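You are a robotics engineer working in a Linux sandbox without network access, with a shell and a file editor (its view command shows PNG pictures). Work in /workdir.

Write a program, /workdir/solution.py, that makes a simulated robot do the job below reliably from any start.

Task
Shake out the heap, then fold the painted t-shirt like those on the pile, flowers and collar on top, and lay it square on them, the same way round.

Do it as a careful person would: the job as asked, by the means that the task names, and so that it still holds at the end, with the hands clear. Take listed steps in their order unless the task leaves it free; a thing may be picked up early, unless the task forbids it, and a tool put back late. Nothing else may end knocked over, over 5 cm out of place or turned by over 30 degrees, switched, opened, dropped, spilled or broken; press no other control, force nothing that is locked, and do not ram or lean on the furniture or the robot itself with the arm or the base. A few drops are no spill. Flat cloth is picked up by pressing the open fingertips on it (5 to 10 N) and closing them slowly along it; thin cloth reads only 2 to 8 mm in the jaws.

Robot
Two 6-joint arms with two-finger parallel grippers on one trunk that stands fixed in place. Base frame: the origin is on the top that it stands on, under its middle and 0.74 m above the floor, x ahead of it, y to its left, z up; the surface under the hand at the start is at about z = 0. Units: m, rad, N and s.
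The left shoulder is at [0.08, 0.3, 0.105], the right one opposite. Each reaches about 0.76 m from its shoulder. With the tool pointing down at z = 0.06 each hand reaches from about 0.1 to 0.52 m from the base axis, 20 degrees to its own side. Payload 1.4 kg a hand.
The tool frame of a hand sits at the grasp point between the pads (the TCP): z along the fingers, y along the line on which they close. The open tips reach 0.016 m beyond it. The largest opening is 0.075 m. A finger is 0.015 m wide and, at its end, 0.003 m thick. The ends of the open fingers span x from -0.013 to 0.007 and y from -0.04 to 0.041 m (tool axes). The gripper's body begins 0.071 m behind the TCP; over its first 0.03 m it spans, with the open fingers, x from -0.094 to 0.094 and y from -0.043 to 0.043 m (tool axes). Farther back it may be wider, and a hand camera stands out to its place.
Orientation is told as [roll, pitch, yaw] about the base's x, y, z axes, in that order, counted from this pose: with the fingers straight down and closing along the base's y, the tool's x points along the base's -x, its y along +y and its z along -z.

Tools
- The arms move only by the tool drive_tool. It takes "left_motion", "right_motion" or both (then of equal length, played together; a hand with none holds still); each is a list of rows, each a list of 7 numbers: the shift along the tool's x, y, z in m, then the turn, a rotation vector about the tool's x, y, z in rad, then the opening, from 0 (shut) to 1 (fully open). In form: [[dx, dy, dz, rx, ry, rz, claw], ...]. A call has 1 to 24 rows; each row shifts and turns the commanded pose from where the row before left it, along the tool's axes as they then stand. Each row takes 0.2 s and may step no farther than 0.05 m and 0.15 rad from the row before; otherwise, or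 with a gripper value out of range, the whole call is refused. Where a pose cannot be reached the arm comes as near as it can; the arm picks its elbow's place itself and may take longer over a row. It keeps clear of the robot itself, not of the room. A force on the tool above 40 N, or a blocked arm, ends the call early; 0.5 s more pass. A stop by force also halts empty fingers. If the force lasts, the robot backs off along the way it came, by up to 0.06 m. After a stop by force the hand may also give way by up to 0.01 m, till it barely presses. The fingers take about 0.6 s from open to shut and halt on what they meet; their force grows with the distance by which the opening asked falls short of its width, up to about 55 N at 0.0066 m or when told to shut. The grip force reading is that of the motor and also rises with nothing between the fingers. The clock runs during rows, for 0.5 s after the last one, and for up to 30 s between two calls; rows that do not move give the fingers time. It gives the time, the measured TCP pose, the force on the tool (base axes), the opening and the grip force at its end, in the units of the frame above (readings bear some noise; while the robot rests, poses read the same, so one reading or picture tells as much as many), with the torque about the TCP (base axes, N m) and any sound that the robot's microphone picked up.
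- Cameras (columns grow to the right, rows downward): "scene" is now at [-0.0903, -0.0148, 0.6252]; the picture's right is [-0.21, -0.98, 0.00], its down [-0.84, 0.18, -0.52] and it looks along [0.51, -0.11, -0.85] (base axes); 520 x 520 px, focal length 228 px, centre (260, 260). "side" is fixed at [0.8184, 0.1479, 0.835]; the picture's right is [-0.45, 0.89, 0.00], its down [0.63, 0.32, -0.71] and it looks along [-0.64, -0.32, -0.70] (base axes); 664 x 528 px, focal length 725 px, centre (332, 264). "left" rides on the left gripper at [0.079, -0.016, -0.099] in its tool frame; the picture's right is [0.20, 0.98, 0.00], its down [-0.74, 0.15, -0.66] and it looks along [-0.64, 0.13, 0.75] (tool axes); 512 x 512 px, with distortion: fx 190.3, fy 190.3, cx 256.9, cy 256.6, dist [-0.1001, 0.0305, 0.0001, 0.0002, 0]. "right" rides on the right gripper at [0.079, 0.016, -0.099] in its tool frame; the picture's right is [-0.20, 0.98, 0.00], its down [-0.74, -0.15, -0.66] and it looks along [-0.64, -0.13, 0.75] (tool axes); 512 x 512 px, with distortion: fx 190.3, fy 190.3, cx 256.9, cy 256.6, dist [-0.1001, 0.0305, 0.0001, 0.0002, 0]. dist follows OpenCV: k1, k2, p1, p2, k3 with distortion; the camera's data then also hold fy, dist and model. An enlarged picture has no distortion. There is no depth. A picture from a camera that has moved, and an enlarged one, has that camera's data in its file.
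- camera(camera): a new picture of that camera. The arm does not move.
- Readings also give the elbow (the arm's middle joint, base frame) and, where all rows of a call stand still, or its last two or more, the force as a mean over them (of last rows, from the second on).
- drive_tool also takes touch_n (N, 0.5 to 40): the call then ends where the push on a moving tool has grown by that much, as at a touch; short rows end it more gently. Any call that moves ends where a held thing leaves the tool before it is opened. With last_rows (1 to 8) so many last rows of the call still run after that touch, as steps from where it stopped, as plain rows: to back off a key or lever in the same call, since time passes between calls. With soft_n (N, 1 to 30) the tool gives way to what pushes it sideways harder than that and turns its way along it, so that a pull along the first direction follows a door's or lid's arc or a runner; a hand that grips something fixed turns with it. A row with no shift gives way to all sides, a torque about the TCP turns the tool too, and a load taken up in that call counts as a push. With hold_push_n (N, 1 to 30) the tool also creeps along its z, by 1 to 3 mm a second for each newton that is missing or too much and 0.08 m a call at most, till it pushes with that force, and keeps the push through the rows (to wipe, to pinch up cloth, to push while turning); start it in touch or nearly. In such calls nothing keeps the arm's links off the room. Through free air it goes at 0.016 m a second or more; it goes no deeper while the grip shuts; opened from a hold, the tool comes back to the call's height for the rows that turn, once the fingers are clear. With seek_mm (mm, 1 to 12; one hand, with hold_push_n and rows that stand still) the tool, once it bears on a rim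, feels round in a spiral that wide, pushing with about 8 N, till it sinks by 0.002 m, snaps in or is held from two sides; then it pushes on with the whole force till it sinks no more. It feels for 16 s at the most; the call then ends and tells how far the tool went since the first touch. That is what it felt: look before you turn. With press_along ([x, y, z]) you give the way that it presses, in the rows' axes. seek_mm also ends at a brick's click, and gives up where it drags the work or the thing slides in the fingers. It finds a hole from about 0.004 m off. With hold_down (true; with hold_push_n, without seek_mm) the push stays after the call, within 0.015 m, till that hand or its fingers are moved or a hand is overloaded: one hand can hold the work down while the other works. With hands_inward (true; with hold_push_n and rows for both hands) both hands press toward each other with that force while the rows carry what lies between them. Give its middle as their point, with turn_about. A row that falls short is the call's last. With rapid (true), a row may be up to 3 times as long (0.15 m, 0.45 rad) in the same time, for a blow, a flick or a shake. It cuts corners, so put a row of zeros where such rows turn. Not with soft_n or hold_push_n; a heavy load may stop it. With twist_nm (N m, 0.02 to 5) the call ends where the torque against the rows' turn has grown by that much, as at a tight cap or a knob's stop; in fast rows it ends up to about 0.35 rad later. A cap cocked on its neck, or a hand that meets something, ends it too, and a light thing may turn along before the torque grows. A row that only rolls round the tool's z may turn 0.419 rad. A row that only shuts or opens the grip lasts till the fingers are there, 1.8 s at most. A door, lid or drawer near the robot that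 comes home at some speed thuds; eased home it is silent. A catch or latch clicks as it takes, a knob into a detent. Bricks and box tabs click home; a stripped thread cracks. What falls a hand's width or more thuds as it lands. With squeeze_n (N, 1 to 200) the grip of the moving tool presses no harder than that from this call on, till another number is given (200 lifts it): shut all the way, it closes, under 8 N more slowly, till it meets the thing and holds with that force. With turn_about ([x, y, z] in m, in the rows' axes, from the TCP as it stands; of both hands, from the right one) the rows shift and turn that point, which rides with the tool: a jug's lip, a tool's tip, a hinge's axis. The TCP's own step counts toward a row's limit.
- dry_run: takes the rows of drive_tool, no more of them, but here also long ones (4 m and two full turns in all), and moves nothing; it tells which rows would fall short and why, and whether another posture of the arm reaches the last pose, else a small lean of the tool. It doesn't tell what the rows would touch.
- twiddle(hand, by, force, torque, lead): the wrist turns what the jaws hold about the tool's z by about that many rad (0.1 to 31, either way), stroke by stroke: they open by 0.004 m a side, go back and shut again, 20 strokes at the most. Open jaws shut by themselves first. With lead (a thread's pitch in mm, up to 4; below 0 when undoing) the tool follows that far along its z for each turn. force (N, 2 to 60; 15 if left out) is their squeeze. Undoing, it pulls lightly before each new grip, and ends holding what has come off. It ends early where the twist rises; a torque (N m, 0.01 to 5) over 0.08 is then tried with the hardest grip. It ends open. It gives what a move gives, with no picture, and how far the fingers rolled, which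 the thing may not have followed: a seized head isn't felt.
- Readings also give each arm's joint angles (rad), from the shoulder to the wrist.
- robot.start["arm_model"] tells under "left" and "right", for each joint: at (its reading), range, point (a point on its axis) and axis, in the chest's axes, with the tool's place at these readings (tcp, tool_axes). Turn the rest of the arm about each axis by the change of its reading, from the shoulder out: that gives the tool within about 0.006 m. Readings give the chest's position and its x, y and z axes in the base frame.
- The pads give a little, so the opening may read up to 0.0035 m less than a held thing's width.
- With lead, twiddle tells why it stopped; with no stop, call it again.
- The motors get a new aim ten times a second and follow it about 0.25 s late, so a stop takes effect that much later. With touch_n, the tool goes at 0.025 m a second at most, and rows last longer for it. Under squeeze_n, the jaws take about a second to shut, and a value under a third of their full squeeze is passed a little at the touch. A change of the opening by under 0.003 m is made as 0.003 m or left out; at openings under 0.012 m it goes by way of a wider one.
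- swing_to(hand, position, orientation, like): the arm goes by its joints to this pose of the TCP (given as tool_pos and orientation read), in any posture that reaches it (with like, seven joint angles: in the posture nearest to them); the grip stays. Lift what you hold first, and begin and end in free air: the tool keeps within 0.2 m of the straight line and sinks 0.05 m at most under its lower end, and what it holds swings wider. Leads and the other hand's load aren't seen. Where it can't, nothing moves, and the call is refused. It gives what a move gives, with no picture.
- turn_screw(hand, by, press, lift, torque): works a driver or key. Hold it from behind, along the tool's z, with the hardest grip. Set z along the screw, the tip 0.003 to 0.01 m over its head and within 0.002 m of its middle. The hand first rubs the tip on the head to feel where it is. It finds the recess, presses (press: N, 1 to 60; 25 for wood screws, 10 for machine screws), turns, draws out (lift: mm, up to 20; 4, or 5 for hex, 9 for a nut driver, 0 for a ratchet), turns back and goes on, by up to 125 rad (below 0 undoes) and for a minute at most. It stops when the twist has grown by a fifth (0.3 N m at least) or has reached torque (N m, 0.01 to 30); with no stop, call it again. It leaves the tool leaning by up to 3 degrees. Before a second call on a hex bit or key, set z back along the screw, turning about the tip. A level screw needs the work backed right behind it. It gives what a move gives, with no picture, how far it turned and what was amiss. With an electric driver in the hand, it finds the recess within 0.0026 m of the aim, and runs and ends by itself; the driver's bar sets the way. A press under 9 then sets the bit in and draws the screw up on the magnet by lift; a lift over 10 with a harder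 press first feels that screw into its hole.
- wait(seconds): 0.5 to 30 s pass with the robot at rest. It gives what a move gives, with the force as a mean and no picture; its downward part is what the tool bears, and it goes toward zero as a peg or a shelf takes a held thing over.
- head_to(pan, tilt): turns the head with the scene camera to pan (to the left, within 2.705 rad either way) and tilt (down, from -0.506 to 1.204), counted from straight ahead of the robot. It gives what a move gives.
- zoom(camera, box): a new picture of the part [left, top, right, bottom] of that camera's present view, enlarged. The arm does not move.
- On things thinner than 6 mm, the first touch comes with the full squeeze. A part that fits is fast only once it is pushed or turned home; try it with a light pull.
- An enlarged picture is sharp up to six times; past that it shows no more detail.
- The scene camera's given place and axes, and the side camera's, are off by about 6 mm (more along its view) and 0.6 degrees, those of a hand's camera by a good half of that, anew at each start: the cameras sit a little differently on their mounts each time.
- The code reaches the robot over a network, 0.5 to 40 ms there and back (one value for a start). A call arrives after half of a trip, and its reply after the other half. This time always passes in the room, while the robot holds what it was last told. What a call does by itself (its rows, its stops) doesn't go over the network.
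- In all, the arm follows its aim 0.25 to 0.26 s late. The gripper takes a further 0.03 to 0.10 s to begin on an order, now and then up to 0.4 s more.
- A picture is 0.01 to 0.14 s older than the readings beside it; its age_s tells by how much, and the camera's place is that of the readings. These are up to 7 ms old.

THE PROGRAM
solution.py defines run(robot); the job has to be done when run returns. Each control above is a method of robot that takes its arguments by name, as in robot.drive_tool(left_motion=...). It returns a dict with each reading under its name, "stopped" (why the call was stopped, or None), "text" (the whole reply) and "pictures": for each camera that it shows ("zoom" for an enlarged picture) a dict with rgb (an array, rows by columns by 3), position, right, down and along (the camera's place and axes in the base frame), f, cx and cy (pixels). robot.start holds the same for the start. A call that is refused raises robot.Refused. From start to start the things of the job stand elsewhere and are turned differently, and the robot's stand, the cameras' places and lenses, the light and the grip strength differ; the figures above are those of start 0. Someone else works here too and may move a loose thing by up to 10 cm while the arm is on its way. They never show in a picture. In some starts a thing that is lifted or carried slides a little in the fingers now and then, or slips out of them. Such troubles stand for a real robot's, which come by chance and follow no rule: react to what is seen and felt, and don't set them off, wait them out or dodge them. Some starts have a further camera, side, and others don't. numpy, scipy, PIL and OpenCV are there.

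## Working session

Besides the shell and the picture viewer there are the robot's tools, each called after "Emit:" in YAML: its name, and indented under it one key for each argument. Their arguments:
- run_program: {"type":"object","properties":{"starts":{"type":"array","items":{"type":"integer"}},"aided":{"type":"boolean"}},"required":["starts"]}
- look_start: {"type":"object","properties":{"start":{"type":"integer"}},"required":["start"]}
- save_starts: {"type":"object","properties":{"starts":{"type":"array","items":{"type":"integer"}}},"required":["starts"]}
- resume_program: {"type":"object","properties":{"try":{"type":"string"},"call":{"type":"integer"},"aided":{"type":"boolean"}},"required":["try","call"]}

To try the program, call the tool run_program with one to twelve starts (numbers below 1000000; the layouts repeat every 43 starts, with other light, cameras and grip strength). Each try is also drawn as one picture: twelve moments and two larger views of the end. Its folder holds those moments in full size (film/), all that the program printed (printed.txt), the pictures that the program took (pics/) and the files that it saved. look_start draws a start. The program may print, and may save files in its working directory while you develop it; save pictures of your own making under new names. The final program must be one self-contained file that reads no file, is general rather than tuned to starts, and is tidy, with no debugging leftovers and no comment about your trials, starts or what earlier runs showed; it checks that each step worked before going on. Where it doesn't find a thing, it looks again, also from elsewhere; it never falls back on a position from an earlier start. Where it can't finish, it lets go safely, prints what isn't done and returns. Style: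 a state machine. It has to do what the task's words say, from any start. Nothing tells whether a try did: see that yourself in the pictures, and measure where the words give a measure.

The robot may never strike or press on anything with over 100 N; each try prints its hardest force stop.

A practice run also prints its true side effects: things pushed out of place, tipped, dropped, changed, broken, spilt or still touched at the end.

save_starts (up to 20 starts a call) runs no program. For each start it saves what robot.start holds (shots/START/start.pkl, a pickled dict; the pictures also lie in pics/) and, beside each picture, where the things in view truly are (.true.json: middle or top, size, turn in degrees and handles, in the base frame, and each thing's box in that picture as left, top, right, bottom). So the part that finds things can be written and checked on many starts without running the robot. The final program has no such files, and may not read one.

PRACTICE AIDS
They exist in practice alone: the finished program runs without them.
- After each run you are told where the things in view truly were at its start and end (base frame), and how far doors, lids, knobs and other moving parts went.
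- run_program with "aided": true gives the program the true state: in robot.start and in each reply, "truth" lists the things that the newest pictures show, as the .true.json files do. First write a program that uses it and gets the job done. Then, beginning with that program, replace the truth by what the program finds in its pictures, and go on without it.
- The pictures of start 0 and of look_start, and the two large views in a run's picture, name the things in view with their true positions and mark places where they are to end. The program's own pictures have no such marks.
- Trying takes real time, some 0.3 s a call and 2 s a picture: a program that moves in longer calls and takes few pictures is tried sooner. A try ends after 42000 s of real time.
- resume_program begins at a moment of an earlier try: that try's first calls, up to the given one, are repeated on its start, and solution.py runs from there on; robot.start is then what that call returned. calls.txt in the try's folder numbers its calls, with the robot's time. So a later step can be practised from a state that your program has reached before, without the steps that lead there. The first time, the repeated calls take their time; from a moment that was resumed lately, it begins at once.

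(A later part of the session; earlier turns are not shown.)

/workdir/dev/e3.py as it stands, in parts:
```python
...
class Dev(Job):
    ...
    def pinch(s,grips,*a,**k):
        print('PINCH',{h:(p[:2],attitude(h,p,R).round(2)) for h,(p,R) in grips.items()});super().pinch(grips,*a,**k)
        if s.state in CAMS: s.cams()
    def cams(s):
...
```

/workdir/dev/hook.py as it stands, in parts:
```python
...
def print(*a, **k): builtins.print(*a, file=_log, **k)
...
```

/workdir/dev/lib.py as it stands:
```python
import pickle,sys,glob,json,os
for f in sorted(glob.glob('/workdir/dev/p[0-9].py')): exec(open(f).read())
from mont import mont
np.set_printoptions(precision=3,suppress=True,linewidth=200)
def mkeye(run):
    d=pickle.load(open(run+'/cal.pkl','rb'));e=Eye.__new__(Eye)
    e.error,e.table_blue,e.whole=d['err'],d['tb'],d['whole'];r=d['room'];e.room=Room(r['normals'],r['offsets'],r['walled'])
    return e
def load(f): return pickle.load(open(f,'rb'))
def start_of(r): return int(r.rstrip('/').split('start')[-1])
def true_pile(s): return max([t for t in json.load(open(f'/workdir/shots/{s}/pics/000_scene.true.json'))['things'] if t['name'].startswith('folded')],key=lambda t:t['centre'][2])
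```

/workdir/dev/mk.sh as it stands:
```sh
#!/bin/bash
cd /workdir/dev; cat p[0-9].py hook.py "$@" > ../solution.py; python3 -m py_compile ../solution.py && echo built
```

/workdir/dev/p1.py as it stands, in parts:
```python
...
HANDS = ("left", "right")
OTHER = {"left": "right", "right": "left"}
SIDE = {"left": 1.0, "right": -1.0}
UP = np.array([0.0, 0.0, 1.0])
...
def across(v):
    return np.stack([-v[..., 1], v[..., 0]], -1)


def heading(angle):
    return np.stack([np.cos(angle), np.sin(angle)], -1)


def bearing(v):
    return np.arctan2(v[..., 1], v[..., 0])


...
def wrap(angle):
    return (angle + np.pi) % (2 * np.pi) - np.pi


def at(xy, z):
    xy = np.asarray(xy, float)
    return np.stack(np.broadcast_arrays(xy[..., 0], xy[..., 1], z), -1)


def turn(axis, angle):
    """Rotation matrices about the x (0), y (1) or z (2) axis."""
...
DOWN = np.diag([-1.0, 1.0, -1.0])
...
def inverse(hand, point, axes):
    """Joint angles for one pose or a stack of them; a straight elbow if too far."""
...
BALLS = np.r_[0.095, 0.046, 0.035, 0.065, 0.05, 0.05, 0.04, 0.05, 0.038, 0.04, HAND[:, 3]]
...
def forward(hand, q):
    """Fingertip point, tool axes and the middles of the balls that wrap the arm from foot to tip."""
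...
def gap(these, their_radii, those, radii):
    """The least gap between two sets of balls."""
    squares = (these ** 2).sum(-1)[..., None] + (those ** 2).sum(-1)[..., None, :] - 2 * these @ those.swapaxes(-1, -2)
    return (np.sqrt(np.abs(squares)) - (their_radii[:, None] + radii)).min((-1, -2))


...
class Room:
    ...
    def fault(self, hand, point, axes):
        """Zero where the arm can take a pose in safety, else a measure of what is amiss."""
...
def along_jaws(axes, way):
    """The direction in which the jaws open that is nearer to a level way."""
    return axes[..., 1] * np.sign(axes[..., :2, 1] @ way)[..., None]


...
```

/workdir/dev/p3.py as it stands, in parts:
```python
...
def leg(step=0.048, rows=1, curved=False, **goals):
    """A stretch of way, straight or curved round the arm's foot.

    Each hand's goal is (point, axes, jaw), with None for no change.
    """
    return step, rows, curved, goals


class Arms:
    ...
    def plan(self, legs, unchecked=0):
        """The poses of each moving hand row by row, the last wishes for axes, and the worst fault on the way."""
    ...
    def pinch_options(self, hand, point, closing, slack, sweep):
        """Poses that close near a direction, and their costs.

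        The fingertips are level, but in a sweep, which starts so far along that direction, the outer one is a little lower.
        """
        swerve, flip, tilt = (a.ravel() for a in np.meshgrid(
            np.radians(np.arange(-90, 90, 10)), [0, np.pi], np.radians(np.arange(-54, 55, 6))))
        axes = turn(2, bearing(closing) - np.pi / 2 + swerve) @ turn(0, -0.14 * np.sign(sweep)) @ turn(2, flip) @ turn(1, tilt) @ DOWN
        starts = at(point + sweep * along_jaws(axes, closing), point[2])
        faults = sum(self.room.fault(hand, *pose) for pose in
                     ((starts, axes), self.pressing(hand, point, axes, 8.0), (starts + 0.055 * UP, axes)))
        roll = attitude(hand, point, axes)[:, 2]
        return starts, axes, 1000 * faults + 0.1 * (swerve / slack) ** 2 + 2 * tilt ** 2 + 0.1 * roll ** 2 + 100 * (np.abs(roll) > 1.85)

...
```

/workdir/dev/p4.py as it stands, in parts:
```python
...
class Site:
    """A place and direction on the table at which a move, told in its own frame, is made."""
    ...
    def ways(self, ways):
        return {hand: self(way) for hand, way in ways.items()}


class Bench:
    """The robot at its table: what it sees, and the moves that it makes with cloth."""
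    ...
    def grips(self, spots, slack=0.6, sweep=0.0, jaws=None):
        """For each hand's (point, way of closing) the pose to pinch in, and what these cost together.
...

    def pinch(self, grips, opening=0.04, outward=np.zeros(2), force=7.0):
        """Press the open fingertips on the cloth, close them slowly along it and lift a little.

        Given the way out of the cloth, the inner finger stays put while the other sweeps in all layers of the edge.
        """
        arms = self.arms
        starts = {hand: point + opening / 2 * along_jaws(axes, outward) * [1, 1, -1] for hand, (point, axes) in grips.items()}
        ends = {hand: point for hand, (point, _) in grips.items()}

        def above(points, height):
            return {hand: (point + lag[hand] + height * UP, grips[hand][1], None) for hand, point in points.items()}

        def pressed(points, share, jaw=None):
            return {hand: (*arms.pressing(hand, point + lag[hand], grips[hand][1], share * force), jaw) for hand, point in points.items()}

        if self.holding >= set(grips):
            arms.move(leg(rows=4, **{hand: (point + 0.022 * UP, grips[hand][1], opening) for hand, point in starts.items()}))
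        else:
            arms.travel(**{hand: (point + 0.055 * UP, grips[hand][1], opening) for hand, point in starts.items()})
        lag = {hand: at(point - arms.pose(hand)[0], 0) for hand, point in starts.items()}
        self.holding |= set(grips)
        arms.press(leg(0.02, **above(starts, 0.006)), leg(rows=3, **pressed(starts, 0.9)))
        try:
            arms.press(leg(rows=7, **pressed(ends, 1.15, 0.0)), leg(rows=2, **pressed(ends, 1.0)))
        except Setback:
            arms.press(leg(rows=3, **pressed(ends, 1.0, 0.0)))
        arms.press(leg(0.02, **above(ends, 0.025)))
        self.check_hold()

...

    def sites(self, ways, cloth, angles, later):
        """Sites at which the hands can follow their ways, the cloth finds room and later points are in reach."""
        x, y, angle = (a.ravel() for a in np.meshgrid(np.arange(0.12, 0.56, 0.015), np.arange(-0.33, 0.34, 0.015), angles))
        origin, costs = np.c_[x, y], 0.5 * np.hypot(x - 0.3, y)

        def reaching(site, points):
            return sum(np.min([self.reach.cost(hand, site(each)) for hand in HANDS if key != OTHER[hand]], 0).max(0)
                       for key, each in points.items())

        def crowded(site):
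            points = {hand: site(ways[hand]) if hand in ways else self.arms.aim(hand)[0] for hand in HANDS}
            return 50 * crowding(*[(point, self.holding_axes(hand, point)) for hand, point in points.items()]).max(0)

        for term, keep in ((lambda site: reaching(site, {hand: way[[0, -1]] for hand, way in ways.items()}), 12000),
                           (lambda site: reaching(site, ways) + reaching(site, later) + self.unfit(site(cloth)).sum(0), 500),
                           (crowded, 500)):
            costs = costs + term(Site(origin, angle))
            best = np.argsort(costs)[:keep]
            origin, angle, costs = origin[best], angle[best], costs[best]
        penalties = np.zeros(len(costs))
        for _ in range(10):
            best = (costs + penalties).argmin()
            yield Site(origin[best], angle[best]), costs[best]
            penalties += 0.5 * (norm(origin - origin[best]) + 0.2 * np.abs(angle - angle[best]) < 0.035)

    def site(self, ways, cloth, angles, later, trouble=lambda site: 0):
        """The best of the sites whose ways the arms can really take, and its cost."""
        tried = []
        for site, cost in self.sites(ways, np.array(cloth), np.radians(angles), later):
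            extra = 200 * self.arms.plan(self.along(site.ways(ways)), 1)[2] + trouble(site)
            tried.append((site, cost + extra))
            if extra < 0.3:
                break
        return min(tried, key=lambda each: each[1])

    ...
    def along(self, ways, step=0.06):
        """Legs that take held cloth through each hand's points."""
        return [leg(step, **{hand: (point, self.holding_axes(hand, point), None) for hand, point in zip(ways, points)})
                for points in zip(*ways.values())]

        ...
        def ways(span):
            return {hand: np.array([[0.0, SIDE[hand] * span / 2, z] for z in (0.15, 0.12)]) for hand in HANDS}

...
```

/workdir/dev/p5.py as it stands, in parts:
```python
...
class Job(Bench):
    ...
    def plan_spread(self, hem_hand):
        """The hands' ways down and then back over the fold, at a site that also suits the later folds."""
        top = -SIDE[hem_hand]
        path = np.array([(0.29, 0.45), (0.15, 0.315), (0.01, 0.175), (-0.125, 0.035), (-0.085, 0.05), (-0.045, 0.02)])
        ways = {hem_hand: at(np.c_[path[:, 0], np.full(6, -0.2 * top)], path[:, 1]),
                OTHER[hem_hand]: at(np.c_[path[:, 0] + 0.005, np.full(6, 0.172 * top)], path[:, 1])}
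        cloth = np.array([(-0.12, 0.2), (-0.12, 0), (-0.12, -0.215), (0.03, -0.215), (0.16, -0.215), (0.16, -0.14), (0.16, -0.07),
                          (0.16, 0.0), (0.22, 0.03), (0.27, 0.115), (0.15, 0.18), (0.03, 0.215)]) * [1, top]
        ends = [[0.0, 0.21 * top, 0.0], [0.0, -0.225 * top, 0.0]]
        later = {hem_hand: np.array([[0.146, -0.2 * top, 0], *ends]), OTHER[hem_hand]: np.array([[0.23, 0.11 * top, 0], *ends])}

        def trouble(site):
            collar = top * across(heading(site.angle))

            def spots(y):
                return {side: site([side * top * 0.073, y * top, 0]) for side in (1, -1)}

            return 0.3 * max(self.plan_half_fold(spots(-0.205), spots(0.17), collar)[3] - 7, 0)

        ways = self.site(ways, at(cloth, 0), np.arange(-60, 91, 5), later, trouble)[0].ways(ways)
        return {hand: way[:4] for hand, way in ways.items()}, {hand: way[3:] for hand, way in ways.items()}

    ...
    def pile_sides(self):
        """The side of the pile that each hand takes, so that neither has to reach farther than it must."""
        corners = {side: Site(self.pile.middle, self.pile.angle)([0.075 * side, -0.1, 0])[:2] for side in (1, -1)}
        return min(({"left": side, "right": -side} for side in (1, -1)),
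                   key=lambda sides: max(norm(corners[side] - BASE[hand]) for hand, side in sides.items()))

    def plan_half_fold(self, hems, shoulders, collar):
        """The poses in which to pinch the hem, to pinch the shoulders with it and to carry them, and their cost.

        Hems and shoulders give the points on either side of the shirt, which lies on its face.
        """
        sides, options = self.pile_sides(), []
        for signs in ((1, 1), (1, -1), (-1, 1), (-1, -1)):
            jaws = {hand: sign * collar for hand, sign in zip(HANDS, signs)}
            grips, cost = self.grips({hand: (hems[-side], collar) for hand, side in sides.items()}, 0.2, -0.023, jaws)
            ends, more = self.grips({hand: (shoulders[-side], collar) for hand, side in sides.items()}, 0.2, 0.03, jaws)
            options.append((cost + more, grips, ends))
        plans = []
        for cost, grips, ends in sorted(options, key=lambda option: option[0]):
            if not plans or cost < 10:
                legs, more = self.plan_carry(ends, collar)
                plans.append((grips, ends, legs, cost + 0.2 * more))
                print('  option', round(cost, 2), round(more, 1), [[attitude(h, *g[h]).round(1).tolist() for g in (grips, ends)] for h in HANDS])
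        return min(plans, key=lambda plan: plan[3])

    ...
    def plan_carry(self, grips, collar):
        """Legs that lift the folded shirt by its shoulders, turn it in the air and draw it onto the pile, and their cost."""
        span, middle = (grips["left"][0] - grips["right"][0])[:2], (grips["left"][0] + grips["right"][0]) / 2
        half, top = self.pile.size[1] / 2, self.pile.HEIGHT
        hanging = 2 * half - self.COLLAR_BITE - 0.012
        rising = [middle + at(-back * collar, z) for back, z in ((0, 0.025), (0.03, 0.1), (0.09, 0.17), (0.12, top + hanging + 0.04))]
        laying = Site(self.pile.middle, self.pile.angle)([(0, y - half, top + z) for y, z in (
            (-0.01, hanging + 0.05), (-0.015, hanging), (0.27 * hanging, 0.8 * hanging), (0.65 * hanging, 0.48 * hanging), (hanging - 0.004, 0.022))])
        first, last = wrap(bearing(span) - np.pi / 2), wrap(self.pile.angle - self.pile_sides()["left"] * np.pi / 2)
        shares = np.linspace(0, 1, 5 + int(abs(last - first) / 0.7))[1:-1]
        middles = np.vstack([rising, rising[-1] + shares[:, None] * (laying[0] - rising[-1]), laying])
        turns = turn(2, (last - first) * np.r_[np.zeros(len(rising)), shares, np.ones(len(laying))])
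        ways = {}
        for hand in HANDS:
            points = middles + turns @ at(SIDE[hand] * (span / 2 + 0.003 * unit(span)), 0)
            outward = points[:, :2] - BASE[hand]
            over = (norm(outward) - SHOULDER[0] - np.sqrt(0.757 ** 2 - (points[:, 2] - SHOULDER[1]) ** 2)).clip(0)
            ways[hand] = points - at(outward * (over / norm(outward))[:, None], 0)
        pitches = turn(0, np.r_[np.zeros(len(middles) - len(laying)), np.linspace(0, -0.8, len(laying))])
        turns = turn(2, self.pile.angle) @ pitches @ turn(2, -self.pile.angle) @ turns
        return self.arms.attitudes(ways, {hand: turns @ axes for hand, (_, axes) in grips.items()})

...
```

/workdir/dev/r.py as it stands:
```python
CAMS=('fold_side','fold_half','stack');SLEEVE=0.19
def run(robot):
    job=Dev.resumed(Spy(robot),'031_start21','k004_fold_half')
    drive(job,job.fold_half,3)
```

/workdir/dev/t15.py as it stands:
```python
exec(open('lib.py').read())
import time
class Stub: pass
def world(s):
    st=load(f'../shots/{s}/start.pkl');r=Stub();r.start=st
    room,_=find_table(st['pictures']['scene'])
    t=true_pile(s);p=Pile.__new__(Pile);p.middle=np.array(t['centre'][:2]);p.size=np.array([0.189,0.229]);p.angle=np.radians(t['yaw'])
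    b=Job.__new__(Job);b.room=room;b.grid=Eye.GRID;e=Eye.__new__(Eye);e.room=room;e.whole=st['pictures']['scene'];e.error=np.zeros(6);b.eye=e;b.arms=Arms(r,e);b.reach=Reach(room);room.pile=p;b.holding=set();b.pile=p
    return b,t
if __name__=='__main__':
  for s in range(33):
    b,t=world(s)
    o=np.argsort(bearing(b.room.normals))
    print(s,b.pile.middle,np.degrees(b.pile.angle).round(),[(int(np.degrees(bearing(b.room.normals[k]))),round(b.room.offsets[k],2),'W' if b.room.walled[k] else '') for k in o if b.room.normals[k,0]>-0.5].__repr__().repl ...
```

View /workdir/dev/m.png

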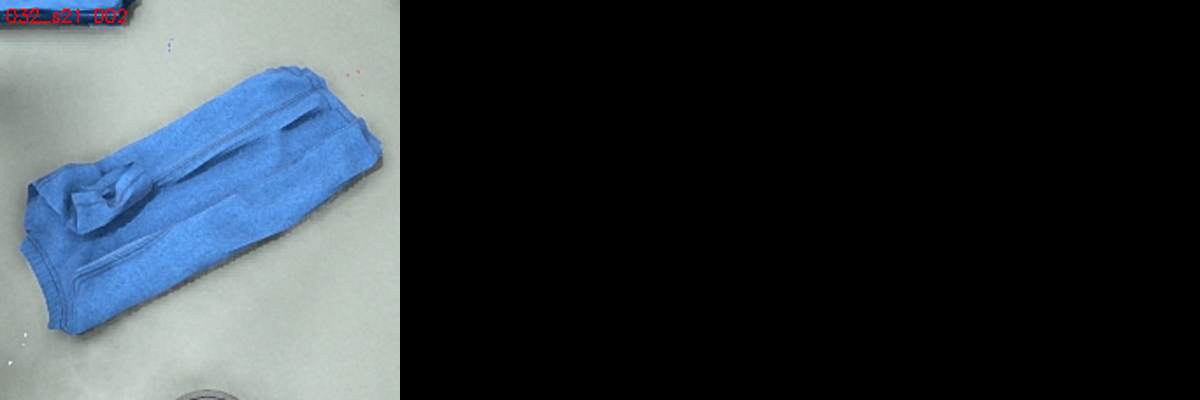

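```bash
cd /workdir/dev; sed -i 's/ @ turn(0, -0.14 \* np.sign(sweep)) @ turn(2, flip) @ turn(1, tilt)/ @ turn(2, flip) @ turn(1, tilt)/' p3.py; ./mk.sh e3.py r.py; cat > t29.py <<'EOF'
from t15 import *
import sys
s=int(sys.argv[1]);j,_=world(s);sides=j.pile_sides();print(sides,np.degrees(j.pile.angle))
def cost(c,deg):
    collar=heading(np.radians(deg));S=Site(c,np.radians(deg-90));out=[]
    for signs in((1,1),(1,-1),(-1,1),(-1,-1)):
        jaws={h:g*collar for h,g in zip(HANDS,signs)}
        out.append(sum(j.grips({h:(S([-sd*0.077,y,0]),collar) for h,sd in sides.items()},0.15,sw,jaws)[1] for y,sw in((-0.19,-0.015),(0.165,0.015))))
    return min(out)
xs=np.arange(0.2,0.45,0.04);ys=np.arange(0.15,-0.16,-0.05)
rows=[[] for _ in xs]
degs=[int(d) for d in sys.argv[2:]]
for deg in degs:
    for i,x in enumerate(xs[::-1]): rows[i].append(' '.join('%2d'%min(cost(np.array([x,y]),deg),99) for y in ys))
print('     '+'   '.join(f'{d:<20}' for d in degs))
for x,r in zip(xs[::-1],rows): print('%.2f'%x,' | '.join(r))
EOF
(time python3 t29.py 21 60 75 90 105 120) > a.txt 2>&1 & python3 t29.py 21 135 150 165 180 195 > b.txt; wait; cat a.txt b.txt
```

```text
built
{'left': -1, 'right': 1} -176.0
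     60                     75                     90                     105                    120                 
0.44 99 99 99 99 79 99 99 | 99 99 99 99 99 99 99 | 99 99 99 99 99 99 99 |  8  8 10 22 99 99 99 |  7  7  8 22 99 99 99
0.40 99 99 99 99 57 58 99 | 99 99 99 99 99 99 99 | 20 10 12 15 30 99 99 |  9  9 14 14 23 99 99 |  8  6  8 12 24 99 99
0.36 99 99 99 99 33 45 99 | 26 13 11 17 19 81 99 | 11 11 12 17 30 99 99 | 10 12 14 13 15 99 99 |  8  6 11 12 14 99 99
0.32 29 28 23 24 23 95 99 | 26 14 15 17 21 71 99 | 15 13 12 18 24 62 99 | 16 17 14 14 21 56 99 | 32 11 12 10 12 22 99
0.28 36 41 27 42 69 99 99 | 17 18 27 27 69 99 99 | 21 15 16 15 22 72 99 | 47 24 16 17 27 44 99 | 87 41 11 10 13 23 75
0.24 99 68 31 52 99 99 99 | 30 28 31 43 99 99 99 | 59 38 22 24 47 99 99 | 99 93 26 18 18 35 99 | 99 99 21 11 24 56 99
0.20 99 99 63 23 99 99 99 | 99 86 49 73 99 99 99 | 99 99 78 43 99 99 99 | 99 99 98 28 24 99 99 | 99 99 27 16 74 99 99

real	2m6.639s
user	1m56.478s
sys	0m8.399s
{'left': -1, 'right': 1} -176.0
     135                    150                    165                    180                    195                 
0.44 32  6  9 19 99 99 99 | 99 37 11 19 74 99 99 | 99 99 99 13 20 33 99 | 99 99 99 99 18  9 20 | 99 99 99 99 99 14 11
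0.40 34  5  6  9 21 99 99 | 99 99  6  9 11 30 99 | 99 99 99 10  8 10 22 | 99 99 99 99 17  7  9 | 99 99 99 99 99 13  8
0.36 99  5  5  8 11 24 99 | 99 99  6  6  7 12 44 | 99 99 99  8  6  8 11 | 99 99 99 99 15  6  6 | 99 99 99 99 99  8  7
0.32 99  6  6  7  8 13 88 | 99 99  5  4  4  6 18 | 99 99 99  8  4  7  8 | 99 99 99 99  9  6 14 | 99 99  6  9  6  6 32
0.28 99 18  7  8 13 14 21 | 51 23 10  9  8  9 12 | 99 47 16  9  7  7 27 | 99 20 10  8  8 19 99 | 29  6 11 13 14 46 99
0.24 99 42 19 16 55 51 24 | 99 99 68 79 73 16  9 | 99 99 99 75 19 12 81 | 99 99 38 15 52 99 99 | 73 12 18 77 99 99 99
0.20 99 99 97 88 99 99 81 | 99 99 99 99 99 73 50 | 99 99 99 99 88 87 99 | 99 99 99 78 99 99 99 | 97 77 32 99 99 99 99
```

```bash
cd /workdir/dev; cat > t30.py <<'EOF'
import glob,re,numpy as np,sys
from numpy import array
rows=[]
for f in sorted(glob.glob('../runs/*/log.txt')):
    if int(f.split('/')[2][:3])<int(sys.argv[1]): continue
    L=open(f).read().split('\n');state=''
    for i,l in enumerate(L):
        if l.startswith('STATE'): state=l.split()[1]
        if l.startswith('PINCH {'):
            try: g=eval(l[6:])
            except Exception: continue
            for h,(p,a) in g.items():
                ws=[]
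                for m in L[i+1:i+40]:
                    if m.startswith(('PINCH','STATE j','STATE r')): break
                    q=re.search(h[0].upper()+r' \[[^]]*\] F\[[^]]*\] w ([\d.]+)',m)
                    if q: ws.append(float(q.group(1)))
                k=next((n for n,w in enumerate(ws) if w<0.015),None)
                if k is None: continue
                held=[w for w in ws[k:k+5] if w<0.015]
                rows.append((round(float(np.arccos(np.cos(a[0])*np.cos(a[1]))),2),f.split('/')[2][:3],state,h[0],held))
for r in sorted(rows):
    if r[0]>float(sys.argv[2]) or r[2] in('stack','fold_half'): print(*r[:4],[round(w*1000,1) for w in r[4]])
u=[r for r in rows if r[0]<=0.3];print(len(u),'upright; failed',sum(min(r[4])<0.001 for r in u))
EOF
python3 t30.py 10 0.3
```

```text
0.0 022 fold_half l [6.7, 3.0, 3.0]
0.0 022 stack r [8.1, 4.4]
0.1 021 fold_half r [5.6, 3.3, 3.0]
0.1 023 fold_half r [4.8, 1.9, 1.9]
0.1 026 stack l [4.4, 4.4, 4.4, 4.4]
0.1 030 fold_half r [3.7, 3.7, 3.3]
0.1 031 fold_half r [4.4, 2.6, 2.2]
0.11 029 fold_half l [4.4, 2.2, 2.2, 2.2]
0.17 032 fold_half r [1.9, 1.9]
0.21 017 fold_half r [5.6, 3.0, 3.0]
0.21 022 fold_half r [3.0, 3.0, 3.0]
0.21 026 stack r [3.3, 3.3, 3.3, 3.3]
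0.31 015 shake_out l [3.8, 3.8, 3.8, 3.8, 3.8]
0.31 015 shake_out l [4.7, 3.5, 3.5, 3.1, 2.0]
0.31 019 fold_side r [2.2, 2.2, 2.2]
0.31 020 fold_side r [2.2, 2.2]
0.32 015 shake_out l [6.4, 5.8, 5.4, 5.4, 5.4]
0.32 015 shake_out r [3.2, 3.2, 3.2, 2.9, 2.9]
0.32 015 shake_out r [4.3, 3.5, 4.3, 3.5, 3.5]
0.32 017 fold_side r [2.2, 2.2, 2.2]
0.32 030 stack r [1.9, 1.9, 1.5, 1.1, 1.1]
0.41 030 stack l [1.9, 1.9, 1.9, 1.9, 1.9]
0.42 015 shake_out l [2.7, 2.7, 2.7, 2.5, 2.5]
0.42 015 shake_out l [6.5, 6.3, 6.3]
0.42 018 stack l [5.6, 5.2, 4.4, 4.4]
0.42 031 fold_side r [2.2, 2.2, 2.2]
0.52 015 shake_out l [4.4, 4.4, 4.4]
0.52 029 fold_half r [2.6, 2.6, 2.6, 2.6]
0.62 021 stack l [6.3, 3.7, 3.3, 3.3]
0.63 021 fold_half l [2.6, 2.6, 2.6]
0.63 022 stack l [0.0, 0.0]
0.63 023 fold_half l [2.2, 2.2, 2.2]
0.73 017 fold_half l [4.8, 2.2, 1.9]
0.83 030 fold_half l [1.9, 1.9, 1.9]
0.84 017 stack l [7.0, 3.0, 3.0]
0.84 031 fold_half l [1.5, 1.5, 0.0]
0.85 032 fold_half l [0.7, 0.4]
67 upright; failed 2
```

```bash
cd /workdir/dev; python3 - <<'EOF'
s=open('p3.py').read()
s=s.replace('''        """Poses that close near a direction, and their costs.

        The fingertips are level, but in a sweep, which starts so far along that direction, the outer one is a little lower.
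        """
''','''        """Poses with level fingertips that close near a direction and start so far along it, and their costs."""
''').replace("starts = at(point + sweep * along_jaws(axes, closing), point[2])","starts = point + sweep * along_jaws(axes, closing)")
s=s.replace("turn(2, bearing(closing) - np.pi / 2 + swerve) @ turn(2, flip) @ turn(1, tilt) @ DOWN","turn(2, bearing(closing) - np.pi / 2 + swerve + flip) @ turn(1, tilt) @ DOWN")
s=s.replace("+ 2 * tilt ** 2 + 0.1 * roll ** 2","+ 2 * tilt ** 2 + 8 * tilt ** 4 + 0.1 * roll ** 2")
open('p3.py','w').write(s)
s=open('p4.py').read()
s=s.replace(" * along_jaws(axes, outward) * [1, 1, -1] for"," * along_jaws(axes, outward) for")
s=s.replace("def sites(self, ways, cloth, angles, later):","def sites(self, ways, cloth, angles, later, trouble):")
s=s.replace(".sum(0), 500),\n                           (crowded, 500)):",".sum(0), 1200),\n                           (trouble, 400), (crowded, 400)):")
s=s.replace('''        for site, cost in self.sites(ways, np.array(cloth), np.radians(angles), later):
            extra = 200 * self.arms.plan(self.along(site.ways(ways)), 1)[2] + trouble(site)
''','''        for site, cost in self.sites(ways, np.array(cloth), np.radians(angles), later, trouble):
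            extra = 200 * self.arms.plan(self.along(site.ways(ways)), 1)[2]
''')
s=s.replace('''    def pinch(self, grips,''','''    def close_pinches(self, points):
        """What it costs to pinch an edge at many close pairs of points, for each way round of either hand."""
        flip, tilt = np.meshgrid([0, np.pi], [0.0, 0.22, 0.44, 0.66], indexing="ij")
        costs, balls = [], []
        for hand in HANDS:
            point = points[hand][:, None, None]
            axes = turn(2, bearing(point - points[OTHER[hand]][:, None, None])) @ turn(1, tilt) @ turn(2, flip) @ DOWN
            costs.append(200 * self.room.fault(hand, point, axes) + 3 * tilt ** 2)
            balls.append(forward(hand, inverse(hand, point, axes))[2][..., 6:, :].astype(np.float32))
        gaps = gap(balls[0][:, :, :, None, None], BALLS[6:], balls[1][:, None, None], BALLS[6:])
        return (costs[0][..., None, None] + costs[1][:, None, None] + 150 * (0.032 - gaps).clip(0)).min((2, 4))

    def pinch(self, grips,''')
open('p4.py','w').write(s)
s=open('p5.py').read()
a=s.index('        def trouble(site):');b=s.index('        ways = self.site(ways, at(cloth, 0)')
s=s[:a]+'''        def trouble(site):
            sides = self.pile_sides()
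            hems, shoulders = ({hand: site([-side * top * 0.077, y * top, 0])[0] for hand, side in sides.items()} for y in (-0.2, 0.165))
            turning = np.abs(self.turning(shoulders)[1])
            return 0.4 * (self.close_pinches(hems) + self.close_pinches(shoulders)).min((1, 2)) + (turning - 0.9).clip(0) ** 2

'''+s[b:]
s=s.replace('''    def plan_half_fold(''','''    def turning(self, points):
        """How far the hands at these points are from standing abreast, and how far they then have to turn for the pile."""
        first = wrap(bearing(points["left"] - points["right"]) - np.pi / 2)
        return first, wrap(self.pile.angle - self.pile_sides()["left"] * np.pi / 2) - first

    def plan_half_fold(''')
s=s.replace('''        first, last = wrap(bearing(span) - np.pi / 2), wrap(self.pile.angle - self.pile_sides()["left"] * np.pi / 2)
        shares = np.linspace(0, 1, 5 + int(abs(last - first) / 0.7))[1:-1]
''','''        angle = self.turning({hand: point for hand, (point, _) in grips.items()})[1]
        shares = np.linspace(0, 1, 5 + int(abs(angle) / 0.7))[1:-1]
''').replace("turn(2, (last - first) * np.r_","turn(2, angle * np.r_")
s=s.replace('''        """How far the hands at these points are from standing abreast, and how far they then have to turn for the pile."""
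        first = wrap(bearing(points["left"] - points["right"]) - np.pi / 2)
        return first, wrap(self.pile.angle - self.pile_sides()["left"] * np.pi / 2) - first
''','''        """How far the line between the hands at these points has to turn, without crossing the arms, to lie as on the pile."""
        return wrap(self.pile.angle - self.pile_sides()["left"] * np.pi / 2) - wrap(bearing(points["left"] - points["right"]) - np.pi / 2)
''').replace("self.turning(shoulders)[1]","self.turning(shoulders)").replace("grips.items()})[1]\n        shares","grips.items()})\n        shares")
open('p5.py','w').write(s)
EOF
./mk.sh e3.py r.py; cat > t31.py <<'EOF'
from t15 import *
import sys,builtins,io,contextlib
for s in map(int,sys.argv[1:]):
    j,_=world(s)
    for h in HANDS: j.arms.sent[h]=(np.array([0.35,0.33*SIDE[h],0.16]),DOWN)
    for hem in('right','left'):
        got=[];j.site=lambda *a:(got.append(Bench.site(j,*a)),got[-1])[1]
        t=time.process_time();j.plan_spread(hem);t=time.process_time()-t;S,c=got[0];top=-SIDE[hem];collar=top*across(heading(S.angle))
        sp=lambda y:{sd:S([sd*top*0.077,y*top,0]) for sd in(1,-1)}
        with contextlib.redirect_stdout(io.StringIO()): g,e,legs,cost=j.plan_half_fold(sp(-0.2),sp(0.165),collar)
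        f=j.arms.plan([leg(**{h:(p+0.025*UP,R,None) for h,(p,R) in e.items()}),*legs],1)[2]
        tl=lambda G:[(round(float(np.arccos(-G[h][1][2,2])),1),int(np.degrees(np.arccos(min(abs(G[h][1][:2,1]@collar),1))))) for h in HANDS]
        builtins.print(s,hem[0],S.origin.round(2),'dir',int(np.degrees(bearing(collar))),'site %.1f'%c,'half %.1f'%cost,'carry %.0f'%j.plan_carry(e,collar)[1],'fault %.3f'%f,'turn',int(np.degrees(j.turning({h:e[h][0] for h in HANDS}))),tl(g),tl(e),'cpu %.1f'%t)
EOF
python3 t31.py 21 2 3 6 9 10 > a.txt 2>&1 & python3 t31.py 0 1 7 20 11 13 > b.txt 2>&1; wait; cat a.txt b.txt
```

```text
built
Traceback (most recent call last):
  File "/workdir/dev/t31.py", line 8, in <module>
    t=time.process_time();j.plan_spread(hem);t=time.process_time()-t;S,c=got[0];top=-SIDE[hem];collar=top*across(heading(S.angle))
                          ~~~~~~~~~~~~~^^^^^
  File "<string>", line 185, in plan_spread
  File "/workdir/dev/t31.py", line 7, in <lambda>
    got=[];j.site=lambda *a:(got.append(Bench.site(j,*a)),got[-1])[1]
                                        ~~~~~~~~~~^^^^^^
  File "<string>", line 175, in site
  File "<string>", line 163, in sites
  File "<string>", line 183, in trouble
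  File "<string>", line 88, in close_pinches
  File "<string>", line 40, in bearing
IndexError: index 1 is out of bounds for axis 2 with size 1
Traceback (most recent call last):
  File "/workdir/dev/t31.py", line 8, in <module>
    t=time.process_time();j.plan_spread(hem);t=time.process_time()-t;S,c=got[0];top=-SIDE[hem];collar=top*across(heading(S.angle))
                          ~~~~~~~~~~~~~^^^^^
  File "<string>", line 185, in plan_spread
  File "/workdir/dev/t31.py", line 7, in <lambda>
    got=[];j.site=lambda *a:(got.append(Bench.site(j,*a)),got[-1])[1]
                                        ~~~~~~~~~~^^^^^^
  File "<string>", line 175, in site
  File "<string>", line 163, in sites
  File "<string>", line 183, in trouble
  File "<string>", line 88, in close_pinches
  File "<string>", line 40, in bearing
IndexError: index 1 is out of bounds for axis 2 with size 1
```

```bash
cd /workdir/dev; sed -i 's/y \* top, 0\])\[0\] for hand/y * top, 0]) for hand/' p5.py; ./mk.sh e3.py r.py; python3 t31.py 21 2 3 6 9 10 > a.txt 2>&1 & python3 t31.py 0 1 7 20 11 13 > b.txt 2>&1; wait; cat a.txt b.txt
```

```text
built
21 r [0.27 0.03] dir 115 site 18.2 half 16.8 carry 16 fault 0.013 turn -21 [(0.5, 49), (0.6, 59)] [(0.2, 0), (0.4, 70)] cpu 0.7
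21 l [ 0.33 -0.03] dir -85 site 26.8 half 19.6 carry 37 fault 0.004 turn -181 [(0.5, 0), (0.5, 59)] [(0.5, 70), (0.3, 40)] cpu 0.9
2 r [0.26 0.03] dir 115 site 19.0 half 17.3 carry 16 fault 0.000 turn -43 [(0.5, 49), (0.6, 59)] [(0.2, 0), (0.4, 80)] cpu 0.6
2 l [0.27 0.  ] dir -75 site 30.6 half 37.0 carry 33 fault 0.002 turn -212 [(0.3, 49), (0.5, 49)] [(0.7, 79), (0.3, 39)] cpu 0.9
3 r [ 0.29 -0.1 ] dir 145 site 19.3 half 34.1 carry 100 fault 0.133 turn -87 [(0.8, 49), (0.1, 19)] [(0.5, 0), (0.4, 70)] cpu 0.6
3 l [ 0.29 -0.01] dir -80 site 30.9 half 20.4 carry 31 fault 0.001 turn -222 [(0.0, 40), (0.5, 49)] [(0.6, 80), (0.3, 50)] cpu 1.0
6 r [ 0.29 -0.1 ] dir 145 site 19.6 half 31.2 carry 84 fault 0.144 turn -27 [(0.8, 49), (0.1, 30)] [(0.5, 0), (0.4, 70)] cpu 0.6
6 l [0.27 0.  ] dir -75 site 29.3 half 36.2 carry 29 fault 0.000 turn -167 [(0.3, 49), (0.5, 49)] [(0.7, 79), (0.3, 39)] cpu 0.9
9 r [ 0.29 -0.09] dir 145 site 19.7 half 34.2 carry 102 fault 0.147 turn -68 [(0.7, 59), (0.1, 40)] [(0.5, 0), (0.4, 70)] cpu 0.9
9 l [0.29 0.02] dir -75 site 35.2 half 34.9 carry 29 fault 0.000 turn -208 [(0.1, 59), (0.6, 69)] [(0.5, 69), (0.3, 59)] cpu 1.0
10 r [0.26 0.03] dir 115 site 22.0 half 16.5 carry 7 fault 0.000 turn 4 [(0.5, 69), (0.6, 49)] [(0.2, 0), (0.4, 80)] cpu 1.0
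10 l [0.26 0.02] dir -70 site 31.5 half 70.2 carry 31 fault 0.000 turn -169 [(0.3, 80), (0.8, 79)] [(0.6, 50), (0.4, 89)] cpu 1.0
0 r [ 0.32 -0.01] dir 90 site 20.6 half 15.0 carry 9 fault 0.000 turn -34 [(0.5, 80), (0.1, 50)] [(0.1, 40), (0.5, 50)] cpu 0.7
0 l [0.27 0.03] dir -60 site 16.7 half 28.4 carry 14 fault 0.000 turn 115 [(0.3, 40), (0.6, 89)] [(0.7, 50), (0.2, 10)] cpu 0.9
1 r [0.26 0.02] dir 95 site 23.7 half 21.1 carry 6 fault 0.000 turn -31 [(0.6, 79), (0.1, 59)] [(0.2, 9), (0.8, 69)] cpu 0.8
1 l [0.27 0.03] dir -60 site 16.9 half 27.3 carry 9 fault 0.000 turn 124 [(0.3, 40), (0.6, 89)] [(0.7, 50), (0.2, 10)] cpu 1.0
7 r [0.26 0.02] dir 95 site 24.9 half 121.2 carry 6 fault 0.000 turn -74 [(0.7, 70), (0.1, 59)] [(0.2, 9), (0.8, 69)] cpu 0.7
7 l [0.27 0.03] dir -60 site 15.5 half 26.3 carry 4 fault 0.000 turn 80 [(0.3, 40), (0.6, 89)] [(0.7, 50), (0.2, 10)] cpu 1.0
20 r [ 0.27 -0.03] dir 60 site 16.5 half 22.5 carry 2 fault 0.000 turn -19 [(0.6, 90), (0.2, 0)] [(0.5, 10), (0.4, 50)] cpu 1.0
20 l [0.27 0.03] dir -60 site 17.4 half 26.8 carry 8 fault 0.000 turn 101 [(0.2, 0), (0.6, 89)] [(0.6, 70), (0.5, 10)] cpu 0.9
11 r [0.26 0.06] dir 120 site 19.1 half 24.6 carry 11 fault 0.055 turn 19 [(0.4, 39), (0.6, 80)] [(0.1, 49), (0.6, 89)] cpu 1.0
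11 l [0.29 0.11] dir -145 site 19.7 half 132.1 carry 23 fault 0.057 turn -76 [(0.2, 20), (0.8, 49)] [(0.4, 69), (0.3, 9)] cpu 0.6
13 r [0.26 0.06] dir 120 site 19.8 half 26.0 carry 10 fault 0.006 turn 0 [(0.4, 49), (0.5, 9)] [(0.1, 40), (0.6, 80)] cpu 1.0
13 l [0.29 0.11] dir -145 site 21.0 half 141.1 carry 24 fault 0.042 turn -96 [(0.2, 10), (0.8, 49)] [(0.4, 69), (0.3, 9)] cpu 0.5
```

```bash
cd /workdir/dev; cat > t32.py <<'EOF'
from t15 import *
import sys
s=int(sys.argv[1]);j,_=world(s);sides=j.pile_sides()
xs=np.arange(0.56,0.1,-0.04);ys=np.arange(0.3,-0.31,-0.05)
X,Y=np.meshgrid(xs,ys,indexing='ij');O=np.c_[X.ravel(),Y.ravel()]
out=[]
for deg in map(int,sys.argv[2:]):
    S=Site(O,np.full(len(O),np.radians(deg-90)))
    c=j.close_pinches({h:S([-sd*0.077,0,0]) for h,sd in sides.items()}).min((1,2)).reshape(X.shape)
    out.append([f'{deg:<38}']+[' '.join('%2d'%min(v,99) if v<20 else ' .' for v in r) for r in c])
for k in range(0,len(out),3):
  for i in range(len(xs)+1): print('%.2f'%xs[i-1] if i else '    ',' | '.join(o[i] for o in out[k:k+3]))
EOF
python3 t32.py 21 90 105 120 135 150 180
```

```text
     90                                     | 105                                    | 120                                   
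0.56  .  .  .  .  .  .  .  .  .  .  .  .  . |  .  .  .  .  .  .  .  .  .  .  .  .  . |  .  .  .  .  .  .  .  .  .  .  .  .  .
0.52  .  .  .  .  .  .  .  .  .  .  .  .  . |  .  .  .  .  .  .  .  .  .  .  .  .  . |  .  .  .  .  .  .  .  .  .  .  .  .  .
0.48  .  .  .  .  .  .  .  .  .  .  .  .  . |  .  .  .  .  .  .  .  .  .  .  .  .  . |  .  .  .  . 16 10  .  .  .  .  .  .  .
0.44  .  . 19  .  .  .  .  .  .  .  .  .  . |  . 17  3  .  .  . 17  .  .  .  .  .  . |  .  3  3  3  3  7  2  .  .  .  .  .  .
0.40  .  .  1  1  1  .  .  .  .  .  .  .  . |  .  9  3  3  3  5 14  9  .  .  .  .  . |  .  3  3  3  3  3  2  3  .  .  .  .  .
0.36  .  .  1  1  1  1  . 19  .  .  .  .  . | 10  4  3  3  3  3  3  9  .  .  .  .  . |  2  3  3  3  3  2  1  3  9  .  .  .  .
0.32  .  .  3  1  0  1  1 15 13  .  .  .  . |  8  4  1  1  1  1  2  6  8  .  .  .  . |  5  1  1  1  0  0  0  3  8  .  .  .  .
0.28  .  .  4  1  0  1  4  6 13  .  .  .  . | 19  4  0  0  0  0  2  3  8 17  .  .  . |  9  1  0  0  0  0  0  0  5 13  .  .  .
0.24  .  .  3  0  0  1  4  5  8 15  .  .  . |  .  6  0  0  0  1  1  1  5  .  .  .  . |  8  1  0  0  1  0  0  2  4  .  .  .  .
0.20  .  .  5  0  0  0  4  7 10  7  .  .  . |  . 10  2  0  0  4  4  1 10  .  .  .  . |  8  6  0  1  2  3  0  1 13  .  .  .  .
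0.16  .  . 11  2  0  2  8  7  7  6  .  .  . |  . 13  8  0  0  7  7  0  3 16  .  .  . | 11 12  4  1  7  8  3  1  .  .  .  .  .
0.12  .  . 11  3  1  8 11  8  5  2  .  .  . |  . 13  8  0  3 10 11  6  1 16  .  .  . | 10 14  4  0  6 10  9  3 14  .  .  .  .
     135                                    | 150                                    | 180                                   
0.56  .  .  .  .  .  .  .  .  .  .  .  .  . |  .  .  .  .  .  .  .  .  .  .  .  .  . |  .  .  . 10  1  5  5  6  6  9  .  .  .
0.52  .  . 14  8  .  .  .  .  .  .  .  .  . |  .  .  3  3  3  .  .  .  .  .  .  .  . |  .  . 14  7  1  0  1  1  1  7 13  .  .
0.48  .  5  3  6  3  2  .  .  .  .  .  .  . |  .  3  2  1  1  1  .  .  .  .  .  .  . |  .  .  1  1  1  0  0  0  1  1  2  .  .
0.44 10  3  3  3  2  1  2  .  .  .  .  .  . |  1  2  1  1  1  1  1  1  .  .  .  .  . |  .  3  1  1  0  0  0  0  0  1  2 15  .
0.40  1  2  3  2  1  1  1  2  .  .  .  .  . |  1  1  1  1  1  1  1  1  0  1  .  .  . |  .  1  1  0  0  0  0  0  1  1  2 13  .
0.36  1  1  3  2  1  1  1  1  3  .  .  .  . |  1  1  1  1  1  1  1  1  0  3  3  .  . |  1  1  1  0  0  0  0  0  1  1  2 13  .
0.32  1  1  0  0  0  0  1  1  4  4  .  .  . |  1  1  1  1  1  1  1  1  1  3  6  8  . |  1  1  0  0  0  0  0  1  1  2  5 12  .
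0.28  1  1  0  0  0  0  0  1  4  9 19  .  . |  1  1  1  1  1  1  1  1  4  7 15 18  . |  1  1  1  0  0  0  1  1  2  3 11 17  .
0.24  1  0  0  0  0  0  0  4  5  .  .  .  . |  1  0  0  1  1  1  1  4  5  .  .  .  . |  1  1  1  1  0  0  1  2  2 14 18  .  .
0.20  4  2  0  2  2  0  0  3 16  .  .  .  . |  1  0  0  0  0  0  2  4  .  .  .  .  . |  1  1  2  1  1  1  1  3 13  .  .  .  .
0.16  9  8  2  3  6  3  2  3  .  .  .  .  . |  7  4  2  3  1  0  3  5  .  .  .  .  . |  1 12 15  6  6  8  7  5  .  .  .  .  .
0.12 15 16  6  6 10  9  7  4  .  .  .  .  . | 18 19 16 13  7  7  6  7  .  .  .  .  . | 19  .  . 17 13 14 13 13  .  .  .  .  .
```

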